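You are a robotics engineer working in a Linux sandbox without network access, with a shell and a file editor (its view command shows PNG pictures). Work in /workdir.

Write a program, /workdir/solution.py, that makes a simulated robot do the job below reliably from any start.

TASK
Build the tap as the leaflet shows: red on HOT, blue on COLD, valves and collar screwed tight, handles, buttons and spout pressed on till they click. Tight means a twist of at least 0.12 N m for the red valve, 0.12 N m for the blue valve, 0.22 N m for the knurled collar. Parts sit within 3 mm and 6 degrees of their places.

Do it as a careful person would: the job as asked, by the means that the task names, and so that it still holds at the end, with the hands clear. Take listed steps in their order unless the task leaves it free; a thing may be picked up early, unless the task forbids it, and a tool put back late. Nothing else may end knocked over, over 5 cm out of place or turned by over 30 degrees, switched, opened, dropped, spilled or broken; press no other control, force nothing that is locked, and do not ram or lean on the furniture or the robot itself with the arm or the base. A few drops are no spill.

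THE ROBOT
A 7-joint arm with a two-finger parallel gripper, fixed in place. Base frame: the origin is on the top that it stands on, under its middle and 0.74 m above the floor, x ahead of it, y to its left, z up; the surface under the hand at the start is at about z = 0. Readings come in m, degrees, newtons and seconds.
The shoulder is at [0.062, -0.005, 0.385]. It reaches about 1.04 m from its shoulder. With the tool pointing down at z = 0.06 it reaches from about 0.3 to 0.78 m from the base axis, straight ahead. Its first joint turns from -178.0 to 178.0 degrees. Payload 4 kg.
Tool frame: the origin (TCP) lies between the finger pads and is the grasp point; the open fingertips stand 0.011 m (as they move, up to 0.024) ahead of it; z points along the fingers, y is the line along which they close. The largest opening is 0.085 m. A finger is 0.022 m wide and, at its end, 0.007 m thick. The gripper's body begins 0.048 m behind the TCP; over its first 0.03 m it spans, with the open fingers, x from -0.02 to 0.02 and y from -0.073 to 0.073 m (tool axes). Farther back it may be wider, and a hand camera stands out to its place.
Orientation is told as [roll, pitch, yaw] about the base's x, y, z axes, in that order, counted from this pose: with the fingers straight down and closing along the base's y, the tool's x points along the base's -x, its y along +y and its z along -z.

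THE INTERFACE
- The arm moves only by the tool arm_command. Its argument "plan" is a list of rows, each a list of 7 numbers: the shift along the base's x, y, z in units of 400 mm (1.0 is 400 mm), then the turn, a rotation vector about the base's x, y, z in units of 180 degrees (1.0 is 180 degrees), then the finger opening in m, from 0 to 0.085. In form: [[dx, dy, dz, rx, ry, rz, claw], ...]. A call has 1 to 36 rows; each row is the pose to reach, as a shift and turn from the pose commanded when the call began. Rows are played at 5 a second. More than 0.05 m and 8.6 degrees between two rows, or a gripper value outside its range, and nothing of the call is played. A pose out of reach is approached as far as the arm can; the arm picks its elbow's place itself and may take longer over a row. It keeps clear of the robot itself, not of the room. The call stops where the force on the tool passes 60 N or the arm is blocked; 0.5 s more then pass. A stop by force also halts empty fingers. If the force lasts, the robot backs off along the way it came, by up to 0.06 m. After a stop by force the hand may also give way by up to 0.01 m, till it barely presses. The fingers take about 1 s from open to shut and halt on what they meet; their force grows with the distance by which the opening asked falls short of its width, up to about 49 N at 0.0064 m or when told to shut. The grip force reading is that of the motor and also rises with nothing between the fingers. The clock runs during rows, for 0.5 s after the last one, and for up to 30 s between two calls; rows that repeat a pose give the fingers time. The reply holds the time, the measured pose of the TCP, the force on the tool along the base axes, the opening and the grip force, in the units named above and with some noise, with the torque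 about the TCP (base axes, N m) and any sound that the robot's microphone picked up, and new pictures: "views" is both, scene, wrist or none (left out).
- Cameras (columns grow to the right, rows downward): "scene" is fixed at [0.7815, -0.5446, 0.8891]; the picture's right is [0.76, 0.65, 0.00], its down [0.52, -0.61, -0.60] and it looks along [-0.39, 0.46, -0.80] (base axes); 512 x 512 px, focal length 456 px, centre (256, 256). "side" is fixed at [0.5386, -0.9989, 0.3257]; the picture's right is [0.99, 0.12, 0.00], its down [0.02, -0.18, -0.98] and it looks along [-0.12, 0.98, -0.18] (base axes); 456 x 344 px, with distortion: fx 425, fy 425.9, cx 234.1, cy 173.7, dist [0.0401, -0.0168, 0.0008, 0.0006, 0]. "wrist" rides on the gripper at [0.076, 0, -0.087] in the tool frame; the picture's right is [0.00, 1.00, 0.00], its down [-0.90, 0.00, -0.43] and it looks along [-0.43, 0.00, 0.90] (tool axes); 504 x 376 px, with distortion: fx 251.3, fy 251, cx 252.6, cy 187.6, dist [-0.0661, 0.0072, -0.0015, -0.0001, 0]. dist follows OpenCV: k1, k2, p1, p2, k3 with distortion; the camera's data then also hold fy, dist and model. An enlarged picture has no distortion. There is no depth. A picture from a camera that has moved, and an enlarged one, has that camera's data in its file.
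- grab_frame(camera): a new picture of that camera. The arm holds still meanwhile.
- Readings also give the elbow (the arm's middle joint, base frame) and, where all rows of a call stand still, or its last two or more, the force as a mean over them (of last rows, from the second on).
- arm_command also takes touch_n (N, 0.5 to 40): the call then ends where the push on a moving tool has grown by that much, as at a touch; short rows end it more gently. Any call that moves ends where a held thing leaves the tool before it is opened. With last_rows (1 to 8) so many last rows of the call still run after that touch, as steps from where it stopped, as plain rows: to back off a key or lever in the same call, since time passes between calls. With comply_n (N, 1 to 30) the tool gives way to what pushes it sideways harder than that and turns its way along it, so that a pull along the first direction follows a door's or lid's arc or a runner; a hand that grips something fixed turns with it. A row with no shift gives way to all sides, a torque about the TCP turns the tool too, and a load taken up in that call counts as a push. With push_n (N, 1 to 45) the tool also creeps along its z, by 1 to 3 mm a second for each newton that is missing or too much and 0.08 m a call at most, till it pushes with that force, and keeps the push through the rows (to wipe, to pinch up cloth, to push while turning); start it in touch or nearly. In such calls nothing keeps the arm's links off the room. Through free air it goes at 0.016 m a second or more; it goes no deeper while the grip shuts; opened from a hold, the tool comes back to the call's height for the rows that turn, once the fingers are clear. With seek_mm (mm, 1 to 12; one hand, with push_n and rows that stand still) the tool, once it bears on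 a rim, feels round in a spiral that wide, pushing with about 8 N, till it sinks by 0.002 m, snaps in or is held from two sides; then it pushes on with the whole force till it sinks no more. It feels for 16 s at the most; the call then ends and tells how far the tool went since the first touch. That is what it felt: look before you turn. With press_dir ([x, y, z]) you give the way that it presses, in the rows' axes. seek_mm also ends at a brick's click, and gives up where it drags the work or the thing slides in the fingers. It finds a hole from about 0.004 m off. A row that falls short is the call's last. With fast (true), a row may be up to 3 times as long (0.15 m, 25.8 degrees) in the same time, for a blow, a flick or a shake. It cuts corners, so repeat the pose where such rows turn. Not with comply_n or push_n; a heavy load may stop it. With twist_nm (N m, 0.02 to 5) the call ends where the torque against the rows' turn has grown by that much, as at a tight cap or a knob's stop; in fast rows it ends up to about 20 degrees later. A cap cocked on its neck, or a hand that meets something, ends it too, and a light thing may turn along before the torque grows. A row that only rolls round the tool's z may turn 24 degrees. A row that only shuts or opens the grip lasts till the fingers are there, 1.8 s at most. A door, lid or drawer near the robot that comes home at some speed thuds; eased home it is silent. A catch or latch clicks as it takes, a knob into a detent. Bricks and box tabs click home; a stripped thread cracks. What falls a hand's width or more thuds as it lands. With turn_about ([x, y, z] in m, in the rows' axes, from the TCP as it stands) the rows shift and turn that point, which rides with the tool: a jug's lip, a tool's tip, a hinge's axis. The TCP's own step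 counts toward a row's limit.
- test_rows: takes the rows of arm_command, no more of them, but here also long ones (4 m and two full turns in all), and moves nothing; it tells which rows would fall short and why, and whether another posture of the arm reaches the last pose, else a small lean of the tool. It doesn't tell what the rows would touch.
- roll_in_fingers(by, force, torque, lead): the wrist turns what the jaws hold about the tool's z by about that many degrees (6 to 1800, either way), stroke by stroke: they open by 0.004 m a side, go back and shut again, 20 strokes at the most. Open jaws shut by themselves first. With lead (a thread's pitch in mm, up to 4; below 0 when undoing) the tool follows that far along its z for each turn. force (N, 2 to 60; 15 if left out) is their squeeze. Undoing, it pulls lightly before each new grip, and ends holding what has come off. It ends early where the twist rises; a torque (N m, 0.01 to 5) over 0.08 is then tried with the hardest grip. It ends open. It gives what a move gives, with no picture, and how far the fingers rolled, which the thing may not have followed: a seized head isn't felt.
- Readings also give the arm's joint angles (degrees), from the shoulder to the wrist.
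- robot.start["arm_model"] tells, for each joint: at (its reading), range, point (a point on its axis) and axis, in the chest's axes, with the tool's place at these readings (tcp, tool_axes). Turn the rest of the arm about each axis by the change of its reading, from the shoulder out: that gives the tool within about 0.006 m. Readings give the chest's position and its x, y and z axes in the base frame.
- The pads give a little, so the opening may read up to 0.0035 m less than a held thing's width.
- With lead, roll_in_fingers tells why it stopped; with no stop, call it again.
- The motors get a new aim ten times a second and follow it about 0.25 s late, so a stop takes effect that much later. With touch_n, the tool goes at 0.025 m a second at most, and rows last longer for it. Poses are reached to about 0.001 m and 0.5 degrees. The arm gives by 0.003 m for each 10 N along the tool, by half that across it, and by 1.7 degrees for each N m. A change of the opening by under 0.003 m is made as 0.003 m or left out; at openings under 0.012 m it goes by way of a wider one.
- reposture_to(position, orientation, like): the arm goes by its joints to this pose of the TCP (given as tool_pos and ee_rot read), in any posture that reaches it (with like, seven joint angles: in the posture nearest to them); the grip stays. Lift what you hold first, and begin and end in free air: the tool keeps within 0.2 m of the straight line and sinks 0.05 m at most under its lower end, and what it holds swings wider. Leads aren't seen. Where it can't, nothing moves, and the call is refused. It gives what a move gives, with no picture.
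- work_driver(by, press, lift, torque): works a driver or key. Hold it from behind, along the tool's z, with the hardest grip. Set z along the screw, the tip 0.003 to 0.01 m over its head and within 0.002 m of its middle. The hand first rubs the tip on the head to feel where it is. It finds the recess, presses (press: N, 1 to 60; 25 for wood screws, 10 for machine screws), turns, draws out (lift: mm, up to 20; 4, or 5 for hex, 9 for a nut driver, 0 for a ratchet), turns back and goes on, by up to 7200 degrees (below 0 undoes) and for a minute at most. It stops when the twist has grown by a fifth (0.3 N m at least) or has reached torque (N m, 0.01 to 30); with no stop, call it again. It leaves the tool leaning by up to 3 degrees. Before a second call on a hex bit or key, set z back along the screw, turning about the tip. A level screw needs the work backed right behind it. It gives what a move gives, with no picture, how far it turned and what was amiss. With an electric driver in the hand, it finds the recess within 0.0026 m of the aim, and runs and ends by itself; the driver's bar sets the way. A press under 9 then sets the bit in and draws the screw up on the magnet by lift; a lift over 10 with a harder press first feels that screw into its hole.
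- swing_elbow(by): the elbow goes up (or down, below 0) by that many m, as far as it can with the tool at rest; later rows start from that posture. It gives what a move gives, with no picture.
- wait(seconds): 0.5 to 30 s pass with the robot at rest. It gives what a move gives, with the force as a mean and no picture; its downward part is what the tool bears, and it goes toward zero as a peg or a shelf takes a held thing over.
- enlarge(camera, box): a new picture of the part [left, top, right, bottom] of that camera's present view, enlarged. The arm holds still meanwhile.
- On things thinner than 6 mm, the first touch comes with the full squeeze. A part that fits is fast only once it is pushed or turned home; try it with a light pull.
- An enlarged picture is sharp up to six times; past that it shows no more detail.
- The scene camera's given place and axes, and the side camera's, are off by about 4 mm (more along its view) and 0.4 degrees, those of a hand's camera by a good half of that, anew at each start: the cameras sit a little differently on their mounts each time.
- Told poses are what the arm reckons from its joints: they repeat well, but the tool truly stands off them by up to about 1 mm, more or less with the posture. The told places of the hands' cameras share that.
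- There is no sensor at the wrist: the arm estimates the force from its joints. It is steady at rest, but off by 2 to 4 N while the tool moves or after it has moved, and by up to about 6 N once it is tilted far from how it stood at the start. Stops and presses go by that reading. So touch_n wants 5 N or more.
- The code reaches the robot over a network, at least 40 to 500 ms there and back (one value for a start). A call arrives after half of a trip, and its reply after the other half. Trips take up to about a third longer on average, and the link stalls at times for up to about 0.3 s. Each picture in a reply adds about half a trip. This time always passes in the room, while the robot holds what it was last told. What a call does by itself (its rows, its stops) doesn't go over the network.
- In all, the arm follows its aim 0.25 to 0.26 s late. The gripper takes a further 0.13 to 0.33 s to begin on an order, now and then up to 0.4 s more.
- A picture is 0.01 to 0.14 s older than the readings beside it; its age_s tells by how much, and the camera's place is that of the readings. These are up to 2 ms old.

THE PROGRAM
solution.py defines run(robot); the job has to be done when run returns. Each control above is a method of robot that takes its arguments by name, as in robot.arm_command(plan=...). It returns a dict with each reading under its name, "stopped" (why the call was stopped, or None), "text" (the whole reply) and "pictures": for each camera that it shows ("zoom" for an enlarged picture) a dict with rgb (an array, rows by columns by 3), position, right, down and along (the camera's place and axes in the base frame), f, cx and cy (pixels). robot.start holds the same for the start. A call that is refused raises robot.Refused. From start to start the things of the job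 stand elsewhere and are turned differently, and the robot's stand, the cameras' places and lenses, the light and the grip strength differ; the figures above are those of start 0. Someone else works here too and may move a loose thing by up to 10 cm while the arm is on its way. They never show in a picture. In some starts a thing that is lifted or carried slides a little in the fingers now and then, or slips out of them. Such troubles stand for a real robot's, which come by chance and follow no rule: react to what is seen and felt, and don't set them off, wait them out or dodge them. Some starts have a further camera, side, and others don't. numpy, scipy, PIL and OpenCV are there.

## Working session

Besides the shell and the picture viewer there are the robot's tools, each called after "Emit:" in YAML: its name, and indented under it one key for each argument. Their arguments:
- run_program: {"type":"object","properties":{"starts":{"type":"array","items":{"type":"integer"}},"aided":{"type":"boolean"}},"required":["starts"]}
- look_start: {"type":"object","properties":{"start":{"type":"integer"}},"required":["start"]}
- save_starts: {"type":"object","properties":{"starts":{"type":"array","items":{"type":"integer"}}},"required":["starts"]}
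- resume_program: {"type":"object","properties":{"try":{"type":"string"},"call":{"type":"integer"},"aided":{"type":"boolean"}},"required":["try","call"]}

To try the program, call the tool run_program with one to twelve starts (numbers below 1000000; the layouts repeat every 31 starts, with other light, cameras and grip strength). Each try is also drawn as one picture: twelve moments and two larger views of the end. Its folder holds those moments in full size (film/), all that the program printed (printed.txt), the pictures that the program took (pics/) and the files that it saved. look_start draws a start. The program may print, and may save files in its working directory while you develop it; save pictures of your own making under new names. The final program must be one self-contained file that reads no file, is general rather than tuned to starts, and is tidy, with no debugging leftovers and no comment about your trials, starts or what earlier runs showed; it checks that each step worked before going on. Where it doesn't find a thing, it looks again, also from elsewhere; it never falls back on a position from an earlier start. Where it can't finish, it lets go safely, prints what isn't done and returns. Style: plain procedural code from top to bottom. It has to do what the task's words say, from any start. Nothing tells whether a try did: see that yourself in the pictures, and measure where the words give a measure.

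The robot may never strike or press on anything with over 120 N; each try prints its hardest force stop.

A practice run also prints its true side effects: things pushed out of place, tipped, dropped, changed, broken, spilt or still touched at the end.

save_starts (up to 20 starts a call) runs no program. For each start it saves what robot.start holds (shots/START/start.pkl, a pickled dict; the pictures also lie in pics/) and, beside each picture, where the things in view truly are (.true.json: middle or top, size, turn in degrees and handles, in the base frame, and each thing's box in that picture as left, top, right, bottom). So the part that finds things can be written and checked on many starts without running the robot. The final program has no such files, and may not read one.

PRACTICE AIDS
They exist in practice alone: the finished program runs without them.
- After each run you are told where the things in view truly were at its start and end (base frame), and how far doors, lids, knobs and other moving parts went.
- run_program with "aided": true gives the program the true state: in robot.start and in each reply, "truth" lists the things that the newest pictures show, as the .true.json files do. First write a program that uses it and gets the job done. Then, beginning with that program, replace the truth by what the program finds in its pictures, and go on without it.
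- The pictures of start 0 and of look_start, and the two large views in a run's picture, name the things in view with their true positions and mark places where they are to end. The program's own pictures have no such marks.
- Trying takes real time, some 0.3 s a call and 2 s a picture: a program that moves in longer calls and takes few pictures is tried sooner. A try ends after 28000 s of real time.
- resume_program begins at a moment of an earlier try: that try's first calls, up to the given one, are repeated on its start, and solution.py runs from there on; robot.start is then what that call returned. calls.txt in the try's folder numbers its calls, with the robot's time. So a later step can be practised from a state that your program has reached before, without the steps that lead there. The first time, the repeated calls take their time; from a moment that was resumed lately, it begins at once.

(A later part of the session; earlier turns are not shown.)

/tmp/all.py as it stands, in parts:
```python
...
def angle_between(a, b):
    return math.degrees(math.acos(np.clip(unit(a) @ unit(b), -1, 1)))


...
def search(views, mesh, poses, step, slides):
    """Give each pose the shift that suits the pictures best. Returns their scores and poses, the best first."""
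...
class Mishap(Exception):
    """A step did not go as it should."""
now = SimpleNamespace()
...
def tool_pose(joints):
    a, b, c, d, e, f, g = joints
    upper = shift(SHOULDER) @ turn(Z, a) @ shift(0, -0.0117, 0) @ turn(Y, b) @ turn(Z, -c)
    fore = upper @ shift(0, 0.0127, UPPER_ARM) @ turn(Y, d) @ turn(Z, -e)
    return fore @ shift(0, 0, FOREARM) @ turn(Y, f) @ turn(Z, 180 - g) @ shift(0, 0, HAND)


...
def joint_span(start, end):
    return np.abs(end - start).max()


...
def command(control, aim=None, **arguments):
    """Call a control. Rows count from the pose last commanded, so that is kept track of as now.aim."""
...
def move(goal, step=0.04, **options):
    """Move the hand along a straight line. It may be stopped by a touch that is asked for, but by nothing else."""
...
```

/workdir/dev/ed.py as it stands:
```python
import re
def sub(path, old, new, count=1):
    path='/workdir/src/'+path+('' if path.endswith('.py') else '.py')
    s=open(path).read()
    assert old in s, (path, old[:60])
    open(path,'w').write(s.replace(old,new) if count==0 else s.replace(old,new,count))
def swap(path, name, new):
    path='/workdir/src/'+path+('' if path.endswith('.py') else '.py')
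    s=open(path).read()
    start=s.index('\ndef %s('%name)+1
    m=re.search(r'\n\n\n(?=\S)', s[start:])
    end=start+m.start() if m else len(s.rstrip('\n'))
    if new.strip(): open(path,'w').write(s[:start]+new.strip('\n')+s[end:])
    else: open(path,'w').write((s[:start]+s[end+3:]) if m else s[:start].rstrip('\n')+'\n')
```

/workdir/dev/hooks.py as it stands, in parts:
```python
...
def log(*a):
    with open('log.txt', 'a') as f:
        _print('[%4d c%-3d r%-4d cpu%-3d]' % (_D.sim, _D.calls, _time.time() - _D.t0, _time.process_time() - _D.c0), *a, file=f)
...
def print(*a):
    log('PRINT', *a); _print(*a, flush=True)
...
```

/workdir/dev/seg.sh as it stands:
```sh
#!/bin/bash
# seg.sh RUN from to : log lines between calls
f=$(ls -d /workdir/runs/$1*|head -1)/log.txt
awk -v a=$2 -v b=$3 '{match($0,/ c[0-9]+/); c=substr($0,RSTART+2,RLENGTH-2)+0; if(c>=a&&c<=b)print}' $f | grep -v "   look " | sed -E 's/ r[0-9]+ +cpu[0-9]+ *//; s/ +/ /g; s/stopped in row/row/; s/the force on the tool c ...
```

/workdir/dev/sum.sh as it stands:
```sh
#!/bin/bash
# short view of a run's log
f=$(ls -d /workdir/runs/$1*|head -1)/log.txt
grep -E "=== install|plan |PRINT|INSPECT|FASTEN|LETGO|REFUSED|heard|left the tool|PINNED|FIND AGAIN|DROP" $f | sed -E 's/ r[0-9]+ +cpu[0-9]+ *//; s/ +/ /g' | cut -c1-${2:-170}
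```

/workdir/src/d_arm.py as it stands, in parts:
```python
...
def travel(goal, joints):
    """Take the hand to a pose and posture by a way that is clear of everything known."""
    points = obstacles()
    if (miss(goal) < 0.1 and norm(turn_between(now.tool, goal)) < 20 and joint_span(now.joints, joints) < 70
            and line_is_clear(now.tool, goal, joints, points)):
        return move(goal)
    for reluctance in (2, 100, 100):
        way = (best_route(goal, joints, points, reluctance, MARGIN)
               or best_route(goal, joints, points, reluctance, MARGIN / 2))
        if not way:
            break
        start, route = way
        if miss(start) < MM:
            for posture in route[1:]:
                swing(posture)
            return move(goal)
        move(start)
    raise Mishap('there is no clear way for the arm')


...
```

```bash
cd /workdir && python - <<'E'
exec(open('dev/ed.py').read())
swap('d_arm','swing','''
def swing_at_once(joints, halvings=3):
    """Go to these joint angles in one call or, where the arm refuses that, by halves."""
    tool = tool_pose(joints)
    orientation = Rotation.from_matrix(tool[:3, :3] * [-1, 1, -1]).as_euler('xyz', degrees=True)
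    try:
        command('reposture_to', tool, position=tool[:3, 3].tolist(), orientation=orientation.tolist(),
                like=joints.tolist())
    except Mishap:
        if not halvings:
            return move(tool)
        swing_at_once((now.joints + joints) / 2, halvings - 1)
        swing_at_once(joints, halvings - 1)
    if now.stop:
        raise Mishap(now.stop)


def swing(end):
    """Go to these joint angles, all joints together, in stages that tip a held part only a little."""
    downs = [tool_pose(joints)[2, :3] for joints in np.linspace(now.joints, end, 12)]
    tipping = sum(angle_between(a, b) for a, b in zip(downs, downs[1:])) if now.held else 0
    stages = 1 + int(max(joint_span(now.joints[:6], end[:6]) / 60, tipping / 30))
    for joints in np.linspace(now.joints, end, stages + 1)[1:]:
        swing_at_once(joints)
''')
sub('d_arm',"""        move(start)
    raise Mishap('there is no clear""","""        move(start)
    command('swing_elbow', now.aim, by=0.2)
    raise Mishap('there is no clear""")
E
for s in 39 32 35 36 42 31; do echo "### $s"; dev/sum.sh 038_start$s 190 | grep -B4 -A7 -E "PRINT (red|blue|shroud|spout|liner|collar)" | grep -v "=== install"; done
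```

```text
### 39
[ 469 c149] FASTEN blue valve on COLD True (90.4 0.7 52.0 | yaw -29.7 tilt 0.4)
[ 471 c152] INSPECT blue valve on COLD (89.5 1.1 52.8 | yaw -30.5 tilt 0.3)
[ 477 c155] INSPECT blue valve on COLD (89.5 1.1 52.8 | yaw -30.5 tilt 0.3)
[ 482 c158] INSPECT blue valve on COLD (89.5 1.1 52.8 | yaw -30.5 tilt 0.3)
[ 482 c158] PRINT blue valve on COLD: it is not home
[ 484 c160] INSPECT blue valve on COLD (89.5 1.1 52.8 | yaw -30.5 tilt 0.3)
[ 489 c163] INSPECT blue valve on COLD (89.4 1.0 48.6 | yaw -32.0 tilt 0.5)
[ 520 c169] FASTEN blue valve on COLD True (89.4 1.0 49.2 | yaw -32.0 tilt 0.5)
[ 522 c172] INSPECT blue valve on COLD (89.5 0.9 48.9 | yaw -33.2 tilt 0.5)
[ 522 c172] plan shroud on HOT tool (148.0 122.5 27.5 | yaw -111.1 tilt 15.0) camup 0.26 width 0.037 open 0.053 J [-13. 56. 0. 84. -15. 51. 138.] 
[ 546 c187] LETGO shroud on HOT (-90.7 0.9 69.6 | yaw 150.1 tilt 0.1)
--
[ 552 c193] INSPECT shroud on HOT (-90.8 0.1 69.4 | yaw 149.9 tilt 0.5)
[ 552 c193] plan shroud on COLD tool (44.9 96.2 27.0 | yaw -97.2 tilt 15.0) camup 0.26 width 0.037 open 0.053 J [ -2. 61. 0. 71. -13. 59. 139.] 
[ 564 c201] . arm_c 3 (43.3 95.5 82.9 | yaw -96.9 tilt 15.0) w2.2 F [-0.9 -1.9 -1.4] J [ -4 61 -3 71 -10 59 137] >> stopped in row 3: the held thing left the tool; the commanded pose is now 
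[ 564 c201] PRINT shroud on COLD: stopped in row 3: the held thing left the tool; the commanded pose is now the measured one
[ 564 c201] PRINT shroud on COLD: it slipped out of the fingers
[ 568 c203] FIND AGAIN shroud on COLD
[ 585 c211] PINNED shroud on COLD (array([36.5, 92. , 9.8]), '(37.2 92.0 -0.2 | yaw -59.2 tilt 4.1)') TRUE valve shroud [-90. 1.8 80.8] yaw 199 tilt 0
[ 585 c211] plan shroud on COLD tool (32.1 93.8 27.3 | yaw 150.4 tilt 15.1) camup -0.26 width 0.037 open 0.047 J [ 7. 65. 0. 61. 5. 69. 7.] 
[ 621 c228] LETGO shroud on COLD (90.1 -1.4 69.5 | yaw -59.8 tilt 0.2)
[ 625 c233] INSPECT shroud on COLD (89.8 -0.4 69.5 | yaw -60.5 tilt 2.3)
[ 625 c233] FASTEN shroud on COLD True (89.8 -0.4 69.5 | yaw -60.5 tilt 2.3)
[ 627 c235] INSPECT shroud on COLD (89.9 -0.5 69.5 | yaw -60.7 tilt 2.6)
### 32
[ 799 c314] FASTEN red button on HOT True (-90.0 0.2 110.5 | yaw 2.0 tilt 0.2)
[ 802 c317] INSPECT red button on HOT (-90.1 -0.0 109.9 | yaw 2.3 tilt 0.3)
[ 802 c317] plan blue button on COLD tool (198.9 -215.1 30.7 | yaw 39.0 tilt 15.0) camup -0.26 width 0.019 open 0.035 J [14. 62. 0. 66. 7. 65. 22.] 
[ 821 c326] PRINT blue button on COLD: the fingers did not close on it
[ 821 c326] plan blue button on COLD tool (195.7 -215.1 30.8 | yaw 71.3 tilt 15.0) camup -0.26 width 0.019 open 0.035 J [17. 59. 0. 75. 15. 56. 45.] 
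[ 824 c329] PRINT blue button on COLD: it is not where it was
[ 829 c331] FIND AGAIN blue button on COLD
[ 851 c344] PINNED blue button on COLD None TRUE blue index button [ 116.4 -161.5 7.7] yaw 19 tilt 0
[ 870 c352] PINNED blue button on COLD None TRUE blue index button [ 116.4 -161.5 7.7] yaw 19 tilt 0
[ 901 c364] PINNED blue button on COLD (array([ 114.9, -160.8, 7.3]), '(114.9 -160.8 -0.7 | yaw 3.0 tilt 0.1)') TRUE blue index button [ 116.4 -161.5 7.7] yaw 19 tilt 0
[ 901 c364] plan blue button on COLD tool (117.4 -163.0 30.4 | yaw -42.1 tilt 15.0) camup -0.26 width 0.019 open 0.035 J [ 10. 53. 0. 90. -16. 47. -40.] 
[ 929 c379] LETGO blue button on COLD (89.9 0.3 112.5 | yaw -0.1 tilt 0.1)
[ 935 c384] INSPECT blue button on COLD (90.2 -0.1 111.7 | yaw -0.1 tilt 0.1)
--
[1151 c450] plan spout tool (-252.7 42.9 118.3 | yaw 90.2 tilt 0.4) camup 0.00 width 0.021 open 0.037000000000000005 J [ 76. 29. 0. 121. -1. 31. 15.] 
[1187 c469] . arm_c 12 (0.6 -1.0 141.0 | yaw 89.7 tilt 3.2) w20.7 F [-9.5 -6.1 42.7] J [ 43 42 -1 101 5 40 42] {'push_n': 45, 'press_dir': [0, 0, -1]} >> heard: snap
[1187 c469] LETGO spout (0.4 3.7 26.4 | yaw 0.2 tilt 0.8)
[1194 c474] plan spout tool (-0.0 -0.7 141.0 | yaw 90.2 tilt 0.2) camup 0.00 width 0.021 open 0.037000000000000005 J [ 43. 35. 0. 101. 0. 44. 48.] 
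[1195 c477] PRINT spout: it is not where it was
[1199 c479] FIND AGAIN spout
[1231 c489] PINNED spout (array([ -0.7, -50.5, 129.7]), '(-0.4 1.9 53.7 | yaw -0.4 tilt 1.3)') TRUE swan neck spout [ 0.8 -50.1 130.8] yaw 0 tilt 0
[1244 c493] INSPECT spout (-0.9 -0.1 52.1 | yaw -0.1 tilt 0.5)
[1244 c493] FASTEN spout True (-0.9 -0.1 52.1 | yaw -0.1 tilt 0.5)
[1247 c496] INSPECT spout (-0.3 -0.3 51.9 | yaw -0.1 tilt 0.2)
[1250 c497] PRINT The tap is built.
[1250 c497] PRINT real 1336
### 35
[ 36 c42 ] plan red valve on HOT tool (47.7 84.6 27.8 | yaw 33.3 tilt 0.2) camup 0.00 width 0.0188 open 0.0288 J [37. 49. 0. 99. -0. 32. -3.] detour
[ 86 c54 ] LETGO red valve on HOT (98.6 165.2 12.9 | yaw -56.9 tilt 90.2)
[ 99 c62 ] PINNED red valve on HOT (array([ 74.4, 149.5, 12.2]), '(97.8 164.9 12.1 | yaw -56.8 tilt 89.9)') TRUE red valve [ 74.7 150.3 12.9] yaw -57 tilt 90
[ 99 c62 ] plan red valve on HOT tool (63.5 142.6 27.8 | yaw 33.3 tilt 30.1) camup 0.50 width 0.0277 open 0.0437 J [ 44. 50. 0. 119. -18. -19. 8.] 
[ 122 c72 ] PRINT red valve on HOT: the fingers did not close on it
[ 122 c72 ] plan red valve on HOT tool (64.2 142.6 28.1 | yaw 33.1 tilt 30.1) camup 0.50 width 0.0277 open 0.0437 J [ 44. 49. 0. 119. -17. -19. 6.] 
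[ 124 c74 ] PRINT red valve on HOT: it is not where it was
[ 126 c76 ] FIND AGAIN red valve on HOT
[ 138 c83 ] PINNED red valve on HOT (array([140.5, 110. , 11.6]), '(167.7 116.4 11.7 | yaw -76.7 tilt 90.1)') TRUE red valve [140.8 111.4 13. ] yaw -77 tilt 90
[ 138 c83 ] plan red valve on HOT tool (112.7 103.4 28.6 | yaw 13.2 tilt 30.1) camup 0.50 width 0.0078 open 0.0238 J [ 42. 50. 0. 114. -53. -18. 26.] 
[ 185 c103] LETGO red valve on HOT (-89.7 0.2 54.4 | yaw -179.8 tilt 0.2)
[ 201 c112] INSPECT red valve on HOT (-89.9 -0.4 55.8 | yaw 179.9 tilt 0.5)
[ 333 c119] FASTEN red valve on HOT True (-89.9 -0.4 52.6 | yaw 179.9 tilt 0.5)
[ 335 c122] INSPECT red valve on HOT (-89.8 -0.3 50.9 | yaw 179.9 tilt 0.3)
### 36
[ 537 c147] FASTEN blue valve on COLD True (90.0 -0.0 51.1 | yaw -74.7 tilt 0.4)
[ 539 c150] INSPECT blue valve on COLD (90.1 0.1 50.5 | yaw -74.5 tilt 0.2)
[ 539 c150] plan shroud on HOT tool (459.3 -10.6 27.9 | yaw 89.5 tilt 15.0) camup -0.26 width 0.037 open 0.053 J [-62. 44. 0. 125. 9. 26. 7.] 
[ 548 c156] PRINT shroud on HOT: it is not where it was
[ 551 c158] FIND AGAIN shroud on HOT
[ 562 c166] PINNED shroud on HOT (array([422.9, 52.9, 9.8]), '(422.8 52.8 -0.2 | yaw 162.2 tilt 0.8)') TRUE valve shroud [295.2 163.7 10.5] yaw 270 tilt 0
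[ 562 c166] plan shroud on HOT tool (427.1 55.1 27.3 | yaw 27.2 tilt 15.1) camup -0.26 width 0.037 open 0.053 J [-66. 45. 0. 119. -20. 29. -23.] 
[ 593 c181] LETGO shroud on HOT (-90.0 -0.9 69.2 | yaw -135.1 tilt 0.1)
[ 598 c185] INSPECT shroud on HOT (-89.7 -0.4 68.7 | yaw -134.7 tilt 0.6)
[ 598 c185] FASTEN shroud on HOT True (-89.7 -0.4 68.7 | yaw -134.7 tilt 0.6)
[ 599 c187] INSPECT shroud on HOT (-89.6 -0.2 68.8 | yaw -134.4 tilt 0.4)
--
[ 955 c382] plan spout tool (-249.7 42.4 119.8 | yaw 90.0 tilt 0.5) camup 0.00 width 0.021 open 0.037000000000000005 J [ 18. 65. 0. 40. 0. 76. -63.] 
[ 991 c402] . arm_c 12 (0.2 0.1 144.2 | yaw 90.2 tilt 3.8) w20.8 F [-7.1 -4.8 35.4] J [ 6 40 -1 103 -4 39 -48] {'push_n': 45, 'press_dir': [0, 0, -1]} >> heard: snap
[ 991 c402] LETGO spout (-0.4 4.0 29.7 | yaw 0.0 tilt 0.6)
[ 997 c407] plan spout tool (-0.5 -0.7 144.1 | yaw 90.0 tilt 0.0) camup 0.00 width 0.021 open 0.037000000000000005 J [ 8. 33. 0. 103. 0. 43. -54.] 
[ 998 c410] PRINT spout: it is not where it was
[1002 c412] FIND AGAIN spout
[1022 c421] PINNED spout None TRUE swan neck spout [ 2. -49.6 131.8] yaw 1 tilt 0
[1051 c427] PINNED spout (array([ 0.5, -50.8, 129.7]), '(-0.4 -0.5 52.3 | yaw 0.9 tilt 0.3)') TRUE swan neck spout [ 2. -49.6 131.8] yaw 1 tilt 0
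[1062 c431] INSPECT spout (-0.2 -0.5 52.2 | yaw 0.8 tilt 0.3)
[1062 c431] FASTEN spout True (-0.2 -0.5 52.2 | yaw 0.8 tilt 0.3)
[1064 c434] INSPECT spout (-0.3 -0.5 52.1 | yaw 0.8 tilt 0.4)
[1066 c435] PRINT The tap is built.
### 42
[ 62 c52 ] plan red valve on HOT tool (-249.5 122.6 29.0 | yaw -131.4 tilt 15.0) camup 0.26 width 0.0078 open 0.0238 J [ 42. 42. 0. 142. -114. -13. -15.] detour
[ 136 c65 ] . repos 0 (-4.3 -240.4 147.7 | yaw -160.0 tilt 20.0) w0.0 F [-0.3 -1.3 -0.2] J [ 4 49 -4 86 -151 -32 35] >> heard: thud | stopped: the held thing left the tool; the commanded pos
[ 136 c65 ] PRINT red valve on HOT: the held thing left the tool; the commanded pose is now the measured one
[ 136 c65 ] PRINT red valve on HOT: it slipped out of the fingers
[ 139 c67 ] FIND AGAIN red valve on HOT
[ 158 c77 ] PINNED red valve on HOT (array([-152.3, -250.3, 12.8]), '(-178.2 -260.4 9.2 | yaw 111.2 tilt 82.6)') TRUE red valve [-151.7 -251.7 13.5] yaw -69 tilt 82
[ 158 c77 ] plan red valve on HOT tool (-140.3 -245.7 29.0 | yaw 21.3 tilt 29.9) camup -0.50 width 0.0277 open 0.0437 J [ 5. 64. 0. 71. 29. 64. 44.] 
[ 169 c81 ] PRINT red valve on HOT: it is not where it was
[ 172 c83 ] FIND AGAIN red valve on HOT
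[ 187 c94 ] PINNED red valve on HOT (array([-222. , -239.1, 12.5]), '(-249.5 -242.8 8.9 | yaw 97.6 tilt 82.5)') TRUE red valve [-221. -240.5 13.5] yaw -83 tilt 82
[ 187 c94 ] plan red valve on HOT tool (-209.3 -237.4 28.8 | yaw 7.5 tilt 29.9) camup -0.50 width 0.0277 open 0.0437 J [-1. 61. 0. 78. 27. 63. 36.] 
[ 220 c112] LETGO red valve on HOT (-90.1 -0.1 55.2 | yaw 165.2 tilt 0.2)
[ 230 c120] INSPECT red valve on HOT (-89.9 0.0 55.0 | yaw 165.9 tilt 0.3)
[ 342 c127] FASTEN red valve on HOT True (-89.9 0.0 50.2 | yaw 165.9 tilt 0.3)
[ 344 c130] INSPECT red valve on HOT (-90.0 -0.2 50.3 | yaw 166.0 tilt 0.3)
--
[ 605 c238] FASTEN red handle on HOT True (-89.6 -0.1 94.4 | yaw -0.2 tilt 0.2)
[ 607 c241] INSPECT red handle on HOT (-90.0 0.0 92.9 | yaw -0.2 tilt 0.4)
[ 607 c241] plan blue handle on COLD tool (429.1 -82.6 27.3 | yaw -25.3 tilt 45.1) camup 0.71 width 0.058 open 0.07400000000000001 J [ 30. 86. 0. 25. 17. 25. -23.] 
[ 616 c246] PRINT blue handle on COLD: it is not where it was
[ 619 c248] FIND AGAIN blue handle on COLD
[ 628 c255] PINNED blue handle on COLD (array([435.3, -83.9, 10.5]), '(435.4 -84.0 -0.5 | yaw -25.0 tilt 0.6)') TRUE blue cross handle [435.6 -85.9 12.3] yaw -25 tilt 0
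[ 628 c255] plan blue handle on COLD tool (430.0 -81.5 25.9 | yaw -25.1 tilt 45.1) camup 0.71 width 0.058 open 0.07400000000000001 J [ 30. 86. 0. 25. 16. 25. -22.] 
[ 660 c270] LETGO blue handle on COLD (91.2 0.3 94.4 | yaw 0.3 tilt 0.3)
[ 669 c276] INSPECT blue handle on COLD (90.1 0.2 94.4 | yaw 0.1 tilt 0.1)
[ 678 c280] . arm_c 12 (90.7 -0.2 140.0 | yaw -0.7 tilt 0.1) w0.0 F [-13.3 -7.8 45.2] J [25 52 -1 75 1 52 18] {'push_n': 45, 'press_dir': [0, 0, -1]} >> heard: snap
[ 679 c281] FASTEN blue handle on COLD True (90.1 0.2 94.8 | yaw 0.1 tilt 0.1)
### 31
[ 66 c51 ] plan red valve on HOT tool (-160.8 -29.7 28.4 | yaw -9.0 tilt 15.1) camup -0.26 width 0.056 open 0.07200000000000001 J [ -6. 43. 0. 126. -32. 23. -17.] detour
[ 92 c55 ] plan red valve on HOT tool (-164.8 -30.8 28.5 | yaw -17.0 tilt 17.4) camup -0.26 width 0.056 open 0.066 J [-11. 43. 0. 134. -75. 18. 23.] detour
[ 118 c58 ] plan red valve on HOT tool (-169.4 -43.6 30.3 | yaw 70.4 tilt 15.0) camup -0.26 width 0.0078 open 0.0178 J [ 10. 44. 0. 122. 8. 29. 8.] detour
[ 163 c70 ] . repos 0 (121.4 -248.7 87.2 | yaw 70.8 tilt 15.7) w0.0 F [-0.7 1.4 0.2] J [-34 53 0 91 17 47 47] >> stopped: the held thing left the tool; the commanded pose is now the measured
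[ 163 c70 ] PRINT red valve on HOT: the held thing left the tool; the commanded pose is now the measured one
[ 163 c70 ] PRINT red valve on HOT: it slipped out of the fingers
[ 166 c72 ] FIND AGAIN red valve on HOT
[ 180 c80 ] PINNED red valve on HOT (array([ 38.2, -168.5, 12.5]), '(61.9 -154.1 8.6 | yaw -45.6 tilt 81.9)') TRUE red valve [ 40. -169.5 13.5] yaw 134 tilt 82
[ 180 c80 ] plan red valve on HOT tool (37.6 -169.1 28.5 | yaw 31.4 tilt 15.0) camup -0.26 width 0.0277 open 0.0377 J [-29. 50. 0. 99. 4. 45. 12.] detour
[ 219 c93 ] LETGO red valve on HOT (173.5 -235.1 9.4 | yaw -45.6 tilt 82.0)
[ 235 c102] PINNED red valve on HOT (array([ 149.3, -248.8, 13.2]), '(173.5 -235.4 9.1 | yaw -61.2 tilt 81.7)') TRUE red valve [ 150.5 -249.9 13.5] yaw 132 tilt 82
[ 235 c102] plan red valve on HOT tool (138.1 -255.0 29.5 | yaw 28.6 tilt 30.0) camup 0.50 width 0.0277 open 0.0437 J [-55. 49. 0. 122. 52. -24. -15.] 
[ 278 c121] LETGO red valve on HOT (-89.8 -0.9 54.7 | yaw 44.9 tilt 0.1)
```

```bash
cd /workdir && cat > /tmp/r.py <<'E'
import glob,re
for f in sorted(glob.glob('/workdir/runs/0[23]*/log.txt')):
    plan=None; t0=0; holds=[]
    for l in open(f):
        m=re.search(r'plan (.*?) tool .* tilt ([\d.]+)\) camup (\S+) width (\S+) .*\] ?(detour)?',l)
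        if m: plan=m.groups(); holds=[]; t0=int(l[1:5])
        if plan and re.search(r'\. (arm_c|repos)',l): holds.append(re.search(r' w([\d.]+)',l)[1])
        if plan and 'LETGO' in l:
            if plan[3]=='0.0078': print(f.split('/')[-2],'ok  ',plan,int(l[1:5])-t0,holds[-12:])
            plan=None
        if plan and 'slipped out' in l: print(f.split('/')[-2],'SLIP',plan,int(l[1:5])-t0,holds[-12:]); plan=None
E
python /tmp/r.py; dev/seg.sh 038_start42 52 66 200;  dev/seg.sh 038_start31 58 71 200
```

```text
025_start0 SLIP ('blue valve on COLD', '30.1', '-0.50', '0.0277', None) 16 ['44.0', '44.0', '44.0', '44.0', '44.0', '27.5', '0.0']
025_start0 SLIP ('liner', '15.0', '0.26', '0.032', None) 15 ['47.3', '47.3', '47.3', '47.3', '47.3', '31.2', '0.0']
025_start0 SLIP ('liner', '30.0', '-0.50', '0.032', None) 25 ['48.0', '48.0', '48.0', '48.0', '48.0', '31.5', '31.5', '31.5', '31.5', '0.0']
026_start2 SLIP ('red valve on HOT', '29.9', '0.50', '0.0277', None) 30 ['44.1', '44.1', '44.1', '44.1', '44.1', '44.1', '27.5', '27.5', '27.5', '27.5', '47.6', '0.0']
026_start2 SLIP ('blue valve on COLD', '44.9', '0.71', '0.0277', None) 26 ['44.1', '44.1', '44.4', '44.1', '44.1', '44.1', '27.5', '27.5', '47.6', '0.0']
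026_start2 SLIP ('shroud on HOT', '15.0', '-0.26', '0.037', None) 26 ['53.1', '53.1', '53.1', '53.1', '53.1', '36.8', '36.8', '36.8', '36.8', '36.8', '56.8', '0.0']
026_start2 SLIP ('shroud on COLD', '14.9', '0.26', '0.037', None) 18 ['53.1', '53.1', '53.1', '53.1', '53.1', '53.1', '36.8', '36.8', '56.8', '0.0']
026_start2 SLIP ('blue handle on COLD', '14.9', '0.26', '0.058', None) 24 ['73.9', '73.9', '73.9', '73.9', '73.9', '73.9', '58.0', '58.0', '58.0', '58.0', '78.9', '0.0']
026_start2 SLIP ('red button on HOT', '15.0', '-0.26', '0.019', None) 24 ['35.7', '35.7', '35.7', '35.7', '35.7', '35.7', '18.8', '18.8', '18.8', '18.8', '38.3', '0.0']
027_start3 SLIP ('shroud on HOT', '30.0', '0.50', '0.037', None) 19 ['53.0', '53.0', '53.0', '36.7', '36.7', '36.7', '0.0']
027_start5 SLIP ('shroud on COLD', '15.0', '-0.26', '0.037', None) 16 ['52.0', '52.0', '52.0', '52.0', '52.0', '52.0', '36.0', '36.0', '0.0']
027_start5 SLIP ('red handle on HOT', '15.0', '-0.26', '0.058', None) 18 ['74.8', '74.8', '74.8', '74.8', '74.8', '58.0', '54.0', '20.4', '0.0', '0.0', '0.0']
029_start6 SLIP ('blue valve on COLD', '30.0', '0.50', '0.0277', None) 26 ['43.5', '43.5', '43.5', '43.5', '43.5', '43.5', '43.5', '27.6', '0.0']
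029_start7 SLIP ('blue valve on COLD', '30.0', '-0.50', '0.0277', None) 27 ['43.9', '43.9', '43.9', '43.9', '43.9', '43.9', '43.9', '27.5', '27.5', '27.5', '27.5', '0.0']
032_start10 ok   ('red valve on HOT', '30.0', '0.50', '0.0078', None) 34 ['23.6', '8.0', '8.0', '8.0', '8.0', '8.0', '8.0', '8.0', '8.0', '8.0', '8.0', '8.0']
032_start9 ok   ('red valve on HOT', '45.1', '-0.71', '0.0078', None) 40 ['24.0', '24.0', '8.0', '8.0', '8.0', '8.0', '8.0', '8.0', '8.0', '8.0', '8.0', '8.0']
033_start11 ok   ('red valve on HOT', '15.0', '0.26', '0.0078', 'detour') 59 ['23.7', '23.7', '8.1', '8.1', '8.1', '8.1', '8.1', '8.1', '8.1', '8.1', '8.1', '8.1']
037_start15 ok   ('red valve on HOT', '30.0', '0.50', '0.0078', None) 43 ['23.3', '23.3', '8.1', '8.1', '8.1', '8.1', '8.1', '8.1', '8.1', '8.1', '8.1', '8.1']
038_start31 SLIP ('red valve on HOT', '15.0', '-0.26', '0.0078', 'detour') 45 ['17.5', '17.5', '17.5', '17.5', '17.5', '17.5', '8.1', '8.1', '8.1', '8.1', '0.0']
038_start33 SLIP ('shroud on COLD', '15.0', '-0.26', '0.037', None) 13 ['52.2', '52.2', '52.2', '52.2', '52.2', '36.4', '0.0']
038_start35 ok   ('red valve on HOT', '30.1', '0.50', '0.0078', None) 47 ['24.0', '7.9', '7.9', '7.9', '7.9', '7.9', '7.9', '7.9', '7.9', '7.9', '7.9', '7.9']
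038_start36 ok   ('red valve on HOT', '30.0', '-0.50', '0.0078', None) 53 ['23.6', '23.6', '8.0', '8.0', '8.0', '8.0', '8.0', '8.0', '8.0', '8.0', '8.0', '8.0']
038_start36 ok   ('blue valve on COLD', '30.0', '-0.50', '0.0078', None) 84 ['24.0', '8.0', '8.0', '8.0', '8.0', '8.0', '8.0', '8.0', '8.0', '8.0', '8.0', '8.0']
038_start39 ok   ('red valve on HOT', '30.0', '-0.50', '0.0078', None) 28 ['24.5', '24.5', '24.5', '7.9', '7.9', '7.9', '7.9', '7.9', '7.9', '7.9', '7.9', '7.9']
038_start39 SLIP ('shroud on COLD', '15.0', '0.26', '0.037', None) 12 ['53.3', '53.3', '53.3', '53.3', '53.3', '36.7', '2.2']
038_start42 SLIP ('red valve on HOT', '15.0', '0.26', '0.0078', 'detour') 74 ['24.0', '24.0', '24.0', '24.0', '24.0', '24.0', '8.1', '8.1', '8.1', '8.1', '8.1', '0.0']
[ 62 c52 ] fit #32 c52 edges 0.80 moved [ 0.2 -0.2 -0.1] [-0. -0.2 0.6]
[ 62 c52 ] like wrist red valve on HOT 0.80 (-284.7 82.4 12.3 | yaw 138.7 tilt 90.0)
[ 62 c52 ] find_in wrist missing: []
[ 62 c52 ] KNOWN tap (array([0.5218, 0.1844, 0.0403]), 44.9, '(0.0 0.0 -0.0 | yaw 0.0 tilt 0.0)')
[ 62 c52 ] KNOWN leaflet (array([0.2889, 0.3685, 0.1336]), 53.5, '(-35.1 294.8 3.1 | yaw 8.6 tilt 0.0)')
[ 62 c52 ] KNOWN rack (array([ 0.4901, -0.0233, 0.0077]), 44.9, '(-169.0 -124.6 0.2 | yaw -0.0 tilt 0.8)')
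[ 62 c52 ] KNOWN holder (array([0.3104, 0.0443, 0.016 ]), 44.9, '(-248.5 50.0 0.4 | yaw 0.0 tilt 0.1)')
[ 62 c52 ] KNOWN red valve on HOT (array([0.2602, 0.0697, 0.0119]), -176.4, '(-284.7 82.4 12.3 | yaw 138.7 tilt 90.0)')
[ 62 c52 ] KNOWN blue valve on COLD (array([0.6583, 0.0784, 0.012 ]), 35.0, '(26.7 -143.8 12.9 | yaw -9.9 tilt 90.3)')
[ 62 c52 ] KNOWN shroud on HOT (array([0.5412, 0.3534, 0.01 ]), -6.1, '(132.9 106.2 0.9 | yaw -51.0 tilt 1.1)')
[ 62 c52 ] KNOWN shroud on COLD (array([0.4403, 0.2457, 0.0083]), -5.3, '(-14.5 101.0 -1.0 | yaw -50.2 tilt 0.2)')
[ 62 c52 ] KNOWN red handle on HOT (array([0.6923, 0.3128, 0.0109]), 62.9, '(211.4 -29.3 0.9 | yaw 18.0 tilt 0.2)')
[ 62 c52 ] KNOWN blue handle on COLD (array([0.8895, 0.4307, 0.0107]), 19.7, '(434.3 -85.0 1.0 | yaw -25.2 tilt 0.2)')
[ 62 c52 ] KNOWN red button on HOT (array([0.714 , 0.1747, 0.008 ]), 6.1, '(129.4 -142.5 0.9 | yaw -38.8 tilt 0.2)')
[ 62 c52 ] KNOWN blue button on COLD (array([0.5596, 0.0838, 0.008 ]), -2.8, '(-44.2 -97.9 0.7 | yaw -47.7 tilt 0.1)')
[ 62 c52 ] KNOWN liner (array([ 0.3256, -0.1145, 0.0155]), 5.6, '(-350.0 -73.0 0.2 | yaw -39.3 tilt 0.4)')
[ 62 c52 ] KNOWN collar (array([0.8583, 0.2291, 0.0119]), 0.6, '(269.8 -205.6 0.9 | yaw -44.3 tilt 1.3)')
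[ 62 c52 ] KNOWN spout (array([0.3479, 0.0053, 0.0786]), 44.9, '(-248.5 50.0 4.2 | yaw 0.0 tilt 2.7)')
[ 62 c52 ] === install red valve on HOT
[ 62 c52 ] plan red valve on HOT tool (-249.5 122.6 29.0 | yaw -131.4 tilt 15.0) camup 0.26 width 0.0078 open 0.0238 J [ 42. 42. 0. 142. -114. -13. -15.] detour
[ 81 c53 ] . arm_c 1 (-241.2 68.3 292.8 | yaw -30.5 tilt 0.1) w24.0 F [1.7 1.1 0.9] J [ 17 1 3 129 0 50 0] 
[ 81 c53 ] route 2 0.02
[ 85 c54 ] . repos 0 (-106.2 174.6 193.3 | yaw -77.0 tilt 19.5) w24.0 F [ 0.6 -0.2 1.5] J [ 28 22 -1 136 -57 18 -8] 
[ 88 c55 ] . repos 0 (-249.7 123.7 84.5 | yaw -131.2 tilt 15.1) w24.0 F [0.9 1.2 0.3] J [ 41 42 -2 142 -112 -14 -17] 
[ 89 c56 ] . arm_c 1 (-249.1 122.2 84.5 | yaw -131.1 tilt 15.1) w24.0 F [0.8 0.8 0.4] J [ 40 42 -2 142 -112 -14 -17] 
[ 89 c56 ] TRUE red valve [-265.4 101.7 12.4] yaw -221 tilt 90
[ 89 c57 ] fit #33 c57 edges 0.77 moved [-0.9 -0.1 -0.7] [0. 0. 0.]
[ 89 c57 ] like wrist red valve on HOT 0.77 (-284.7 82.2 11.6 | yaw 138.7 tilt 90.0)
[ 90 c58 ] . arm_c 1 (-249.5 122.2 57.9 | yaw -131.1 tilt 15.1) w24.0 F [ 1.1 -0.9 -0.5] J [ 53 49 15 142 -104 -1 -25] 
[ 92 c59 ] . arm_c 6 (-248.7 122.4 27.4 | yaw -131.1 tilt 15.1) w24.0 F [ 0.9 -1.4 -0.6] J [ 64 58 30 141 -110 15 -20] {'touch_n': 12} 
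[ 94 c60 ] . arm_c 1 (-249.0 122.4 28.1 | yaw -131.1 tilt 15.1) w8.1 F [ 0.8 -1.9 -1. ] J [ 64 58 30 141 -110 15 -20] 
[ 95 c61 ] . arm_c 3 (-249.5 122.6 83.3 | yaw -131.1 tilt 15.1) w8.1 F [ 1.5 -0.2 -0.3] J [ 40 43 -3 142 -110 -15 -18] 
[ 95 c61 ] route 3 0.02
[ 120 c62 ] . arm_c 3 (-249.7 123.2 163.3 | yaw -131.1 tilt 15.0) w8.1 F [ 1.3 -0.4 -1.8] J [ 23 28 -25 139 -137 -34 7] 
[ 120 c62 ] route 3 0.02
[ 132 c63 ] . repos 0 (-29.6 18.7 162.5 | yaw -146.4 tilt 13.6) w8.1 F [ 0.4 0.3 -1.7] J [ 16 36 -15 114 -140 -24 15] 
[ 134 c64 ] . repos 0 (114.8 -208.9 238.2 | yaw -151.6 tilt 37.1) w8.1 F [-0.1 -2.6 -2.2] J [ 11 42 -2 90 -147 -13 27] 
[ 136 c65 ] . repos 0 (-4.3 -240.4 147.7 | yaw -160.0 tilt 20.0) w0.0 F [-0.3 -1.3 -0.2] J [ 4 49 -4 86 -151 -32 35] >> heard: thud | stopped: the held thing left the tool; the commanded pose is now t
[ 136 c65 ] PRINT red valve on HOT: the held thing left the tool; the commanded pose is now the measured one
[ 136 c65 ] PRINT red valve on HOT: it slipped out of the fingers
[ 137 c66 ] . arm_c 2 (-4.5 -239.3 227.2 | yaw -159.9 tilt 20.2) w0.0 F [ 1.9 -2.8 -1.2] J [ 2 42 -8 83 -153 -42 40] 
[ 118 c58 ] fit #32 c58 edges 0.79 moved [ 0.1 0.2 -0.1] [ 0.4 -0.2 -0.2]
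[ 118 c58 ] like wrist red valve on HOT 0.79 (-154.7 -2.2 16.9 | yaw -19.6 tilt 99.4)
[ 118 c58 ] plan red valve on HOT tool (-169.4 -43.6 30.3 | yaw 70.4 tilt 15.0) camup -0.26 width 0.0078 open 0.0178 J [ 10. 44. 0. 122. 8. 29. 8.] detour
[ 142 c59 ] . arm_c 1 (-164.5 -30.4 83.2 | yaw -17.1 tilt 17.6) w17.5 F [-1. 0.3 0.4] J [-25 45 -18 134 -44 6 -7] 
[ 142 c59 ] route 2 0.02
[ 144 c60 ] . arm_c 2 (-164.7 -30.6 163.9 | yaw -17.1 tilt 17.6) w17.5 F [-1.1 -1.1 -0.7] J [-15 28 -5 133 -38 25 -17] 
[ 144 c60 ] route 2 0.02
[ 147 c61 ] . repos 0 (-154.1 -27.2 118.7 | yaw 70.6 tilt 15.0) w17.5 F [-1.3 0.4 0. ] J [ 8 40 -1 117 8 38 10] 
[ 148 c62 ] . arm_c 1 (-169.7 -44.0 85.4 | yaw 70.6 tilt 15.0) w17.5 F [-1.8 -0.9 0.7] J [ 9 44 0 122 8 29 8] 
[ 148 c63 ] fit #33 c63 edges 0.79 moved [ 0.1 -0.7 -0.1] [ 0.1 -0.3 0.1]
[ 148 c63 ] like wrist red valve on HOT 0.79 (-155.3 -2.3 16.9 | yaw -19.5 tilt 99.7)
[ 149 c64 ] . arm_c 1 (-169.5 -43.5 60.0 | yaw 70.5 tilt 14.9) w17.5 F [-1.5 0. 0.6] J [ 10 48 0 122 8 25 8] 
[ 151 c65 ] . arm_c 6 (-169.9 -43.8 29.6 | yaw 70.5 tilt 14.9) w17.5 F [-1.1 -0.3 2.3] J [ 10 52 1 121 9 21 8] {'touch_n': 12} 
[ 153 c66 ] . arm_c 1 (-170.0 -43.9 29.7 | yaw 70.5 tilt 14.9) w8.1 F [-0.8 -0.5 2.3] J [ 10 52 1 121 9 21 8] 
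[ 154 c67 ] . arm_c 3 (-170.4 -43.7 85.2 | yaw 70.5 tilt 14.8) w8.1 F [-2.2 -1. -0.9] J [ 9 44 0 122 8 29 8] 
[ 154 c67 ] route 3 0.02
[ 157 c68 ] . arm_c 1 (-155.0 -28.4 118.8 | yaw 70.5 tilt 14.8) w8.1 F [-1.9 -0.6 -0.6] J [ 8 40 -1 118 8 37 10] 
[ 157 c68 ] route 3 0.02
[ 160 c69 ] . repos 0 (-124.3 -183.6 132.6 | yaw 72.7 tilt 24.5) w8.1 F [-0.1 1. 0.2] J [-14 39 1 123 13 42 29] 
[ 163 c70 ] . repos 0 (121.4 -248.7 87.2 | yaw 70.8 tilt 15.7) w0.0 F [-0.7 1.4 0.2] J [-34 53 0 91 17 47 47] >> stopped: the held thing left the tool; the commanded pose is now the measured one
[ 163 c70 ] PRINT red valve on HOT: the held thing left the tool; the commanded pose is now the measured one
[ 163 c70 ] PRINT red valve on HOT: it slipped out of the fingers
[ 164 c71 ] . arm_c 3 (120.2 -247.6 168.4 | yaw 70.8 tilt 15.6) w0.0 F [-1.7 0.1 -0.5] J [-35 44 -1 90 16 56 50] 
```

```bash
cd /workdir && dev/seg.sh 038_start39 147 164 170; dev/seg.sh 038_start42 241 247 170
```

```text
[ 455 c147] . roll_ 0 (90.6 -1.5 98.4 | yaw 120.3 tilt 1.1) w36.0 F [ 1.9 -0.8 0.3] J [ 12 45 3 105 -2 29 -22] {'by': 720, 'force': 30, 'torque': 0.35, 'lead': 1.5} >> fi
[ 468 c148] . roll_ 0 (90.6 -1.4 98.3 | yaw 120.7 tilt 0.9) w36.0 F [ 0.2 -1.1 -1.6] J [ 11 45 3 105 -2 29 -21] {'by': 90, 'force': 30, 'torque': 0.35, 'lead': 1.5} >> fi
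[ 469 c149] . arm_c 2 (90.9 -1.4 158.8 | yaw 120.7 tilt 1.0) w36.0 F [ 1.5 -1. -3. ] J [ 12 38 3 104 -2 38 -21] 
[ 469 c149] FASTEN blue valve on COLD True (90.4 0.7 52.0 | yaw -29.7 tilt 0.4)
[ 470 c150] . arm_c 1 (90.8 -1.3 158.4 | yaw 120.7 tilt 1.0) w50.0 F [ 1.6 -0.8 -3. ] J [ 12 38 3 104 -2 38 -21] 
[ 471 c151] . arm_c 1 (89.4 -0.4 157.0 | yaw 120.8 tilt 0.2) w50.0 F [ 0.9 -0.3 -1.6] J [ 11 38 2 104 -2 38 -20] 
[ 471 c151] TRUE blue valve [91. -0.6 78.9] yaw 302 tilt 0
[ 471 c152] fit #77 c152 edges 0.59 moved [-0.9 0.7 -0. ] [0. 0. 0.]
[ 471 c152] fit #78 c152 edges 0.48 moved [0. 1.3 0.8] [-0.3 0.1 -0.8]
[ 471 c152] like wrist blue valve on COLD 0.48 (89.6 -0.1 52.8 | yaw -30.5 tilt 0.3)
[ 471 c152] fit #79 c152 edges 0.48 moved [ 0.5 1.2 -0.9] [-0.3 0.4 0.5]
[ 471 c152] like wrist blue valve on COLD 0.48 (89.4 0.2 54.1 | yaw -29.3 tilt 0.7)
[ 471 c152] fit #80 c152 edges 0.47 moved [-0.5 1.4 2.5] [-0.4 -0.3 -0.7]
[ 471 c152] like wrist blue valve on COLD 0.47 (89.8 -0.3 51.6 | yaw -30.5 tilt 0.1)
[ 471 c152] INSPECT blue valve on COLD (89.5 1.1 52.8 | yaw -30.5 tilt 0.3)
[ 471 c152] route 2 0.02
[ 476 c153] . repos 0 (89.6 -0.5 158.1 | yaw -179.4 tilt 0.2) w50.0 F [ 0.7 -0.7 0.1] J [ 8 38 -1 103 1 38 36] 
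[ 477 c154] . arm_c 1 (90.1 0.3 158.4 | yaw -179.5 tilt 0.2) w50.0 F [ 0.2 -0.4 -0.8] J [ 8 38 -1 103 1 38 36] 
[ 477 c155] fit #81 c155 edges 0.58 moved [-1. 0.4 0. ] [0. 0. 0.]
[ 477 c155] fit #82 c155 edges 0.44 moved [-1.2 1.6 -0.4] [-0.4 -0.2 -1.3]
[ 477 c155] like wrist blue valve on COLD 0.44 (89.2 -0.7 52.4 | yaw -31.8 tilt 0.5)
[ 477 c155] fit #83 c155 edges 0.43 moved [-0.8 2. -1.8] [-0.8 0.1 -2. ]
[ 477 c155] like wrist blue valve on COLD 0.43 (88.9 -0.7 54.0 | yaw -32.5 tilt 0.9)
[ 477 c155] fit #84 c155 edges 0.43 moved [-1.6 1.2 1.2] [-0.1 -0.5 -0.9]
[ 477 c155] like wrist blue valve on COLD 0.43 (89.6 -0.7 51.0 | yaw -31.5 tilt 0.2)
[ 477 c155] INSPECT blue valve on COLD (89.5 1.1 52.8 | yaw -30.5 tilt 0.3)
[ 477 c155] route 2 0.02
[ 481 c156] . repos 0 (89.7 -0.6 157.6 | yaw -119.6 tilt 0.2) w50.0 F [ 1.3 -0.6 -2.4] J [ 9 38 0 104 0 38 97] 
[ 482 c157] . arm_c 1 (89.8 -0.5 157.6 | yaw -119.6 tilt 0.2) w50.0 F [ 1.4 -0.4 -2.2] J [ 9 38 0 104 0 38 97] 
[ 482 c158] fit #85 c158 edges 0.58 moved [-0.8 0.7 0. ] [0. 0. 0.]
[ 482 c158] fit #86 c158 edges 0.39 moved [-1.8 1.1 -2.2] [-0.7 -0.6 -0.8]
[ 482 c158] like wrist blue valve on COLD 0.39 (90.0 -0.5 50.6 | yaw -31.3 tilt 0.8)
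[ 482 c158] fit #87 c158 edges 0.14 moved [-1.3 -0.3 -0.6] [ 0.4 -0.5 1.4]
[ 482 c158] like wrist blue valve on COLD 0.14 (90.3 0.4 55.2 | yaw -29.2 tilt 0.4)
[ 482 c158] fit #88 c158 edges 0.41 moved [-1.6 0.5 -0.7] [-0.5 -0.6 -0.2]
[ 482 c158] like wrist blue valve on COLD 0.41 (90.3 -0.0 49.1 | yaw -30.7 tilt 0.6)
[ 482 c158] INSPECT blue valve on COLD (89.5 1.1 52.8 | yaw -30.5 tilt 0.3)
[ 482 c158] PRINT blue valve on COLD: it is not home
[ 484 c159] . arm_c 1 (89.8 -0.5 157.6 | yaw -119.6 tilt 0.2) w50.0 F [ 1.3 -0.5 -2.2] J [ 9 38 0 104 0 38 97] 
[ 484 c160] fit #89 c160 edges 0.59 moved [-0.7 0.7 0. ] [0. 0. 0.]
[ 484 c160] fit #90 c160 edges 0.39 moved [-1.8 1.2 -2.2] [-0.7 -0.6 -0.8]
[ 484 c160] like wrist blue valve on COLD 0.39 (89.9 -0.5 50.6 | yaw -31.3 tilt 0.8)
[ 484 c160] fit #91 c160 edges 0.14 moved [-1.2 -0.2 -0.6] [ 0.4 -0.4 1.3]
[ 484 c160] like wrist blue valve on COLD 0.14 (90.2 0.4 55.2 | yaw -29.2 tilt 0.3)
[ 484 c160] fit #92 c160 edges 0.43 moved [-1.5 0.5 -0.7] [-0.5 -0.4 0.1]
[ 484 c160] like wrist blue valve on COLD 0.43 (90.2 -0.0 49.1 | yaw -30.4 tilt 0.5)
[ 484 c160] INSPECT blue valve on COLD (89.5 1.1 52.8 | yaw -30.5 tilt 0.3)
[ 484 c160] route 2 0.02
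[ 488 c161] . repos 0 (89.5 -0.8 157.6 | yaw -59.4 tilt 0.1) w50.0 F [ 2.1 -0.4 -0.8] J [ 7 39 -3 104 3 38 155] 
[ 489 c162] . arm_c 1 (90.1 0.1 157.7 | yaw -59.5 tilt 0.1) w50.0 F [ 2. 0.2 -0.7] J [ 7 39 -3 104 3 38 155] 
[ 489 c163] fit #93 c163 edges 0.62 moved [-0.7 0.7 0. ] [0. 0. 0.]
[ 489 c163] fit #94 c163 edges 0.38 moved [-1.6 1. -2.8] [-0.3 -1.1 -1.1]
[ 489 c163] like wrist blue valve on COLD 0.38 (89.6 -0.3 50.0 | yaw -31.6 tilt 0.8)
[ 489 c163] fit #95 c163 edges 0.17 moved [-0.3 0.7 -1.1] [-0.3 0.1 0.3]
[ 489 c163] like wrist blue valve on COLD 0.17 (89.4 0.5 54.7 | yaw -30.2 tilt 0.6)
[ 489 c163] fit #96 c163 edges 0.46 moved [-1.1 0.9 -1.2] [-0.2 -0.7 -1.5]
[ 489 c163] like wrist blue valve on COLD 0.46 (89.4 -0.0 48.6 | yaw -32.0 tilt 0.5)
[ 489 c163] INSPECT blue valve on COLD (89.4 1.0 48.6 | yaw -32.0 tilt 0.5)
[ 491 c164] . arm_c 1 (90.1 0.0 157.7 | yaw -59.5 tilt 0.1) w43.9 F [ 1.9 0.1 -0.6] J [ 7 39 -3 104 3 38 155] 
[ 607 c241] fit #120 c241 edges 0.57 moved [ 0.1 -0.1 -0. ] [0. 0. 0.]
[ 607 c241] fit #121 c241 edges 0.77 moved [-0.3 -0.3 -1.5] [-0.1 -0. 0. ]
[ 607 c241] like wrist red handle on HOT 0.77 (-90.0 -0.1 92.9 | yaw -0.2 tilt 0.4)
[ 607 c241] fit #122 c241 edges 0.76 moved [-0.1 -0.1 -4.1] [-0. -0.1 0. ]
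[ 607 c241] like wrist red handle on HOT 0.76 (-89.7 -0.1 93.3 | yaw -0.2 tilt 0.3)
[ 607 c241] fit #123 c241 edges 0.76 moved [-0.4 -0.4 1.1] [-0.3 0. 0.1]
[ 607 c241] like wrist red handle on HOT 0.76 (-90.2 -0.2 92.5 | yaw -0.1 tilt 0.5)
[ 607 c241] INSPECT red handle on HOT (-90.0 0.0 92.9 | yaw -0.2 tilt 0.4)
[ 607 c241] === end red handle on HOT True
[ 607 c241] === install blue handle on COLD
[ 607 c241] plan blue handle on COLD tool (429.1 -82.6 27.3 | yaw -25.3 tilt 45.1) camup 0.71 width 0.058 open 0.07400000000000001 J [ 30. 86. 0. 25. 17. 25. -23.] 
[ 610 c242] . arm_c 1 (-89.8 0.3 165.6 | yaw -0.4 tilt 0.1) w74.5 F [-0.4 -1.2 -0.6] J [ 16 34 0 111 0 35 28] 
[ 610 c242] route 2 0.02
[ 612 c243] . repos 0 (206.9 -90.4 131.6 | yaw -11.2 tilt 22.2) w74.5 F [-0.1 0. -0.3] J [23 58 0 69 8 31 4] 
[ 615 c244] . repos 0 (428.9 -81.3 121.6 | yaw -24.9 tilt 45.2) w74.5 F [-0.9 -1.4 0.4] J [ 30 82 1 28 15 26 -21] 
[ 616 c245] . arm_c 1 (425.0 -81.6 69.0 | yaw -25.3 tilt 44.5) w74.5 F [-0.7 -1.8 -1.3] J [ 30 87 1 26 15 24 -22] 
[ 616 c245] TRUE blue cross handle [435.6 -85.9 12.3] yaw -25 tilt 0
[ 616 c246] fit #124 c246 edges 0.40 moved [ 0.6 -1.3 0.9] [ 0.2 -0. 0.1]
[ 616 c246] like wrist blue handle on COLD 0.40 (441.2 -86.0 1.8 | yaw -25.1 tilt 0.3)
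[ 616 c246] PRINT blue handle on COLD: it is not where it was
[ 617 c247] . arm_c 3 (428.6 -82.4 163.0 | yaw -25.4 tilt 45.1) w74.5 F [-0.2 -1.3 0.1] J [ 30 78 0 29 14 29 -20] 
```

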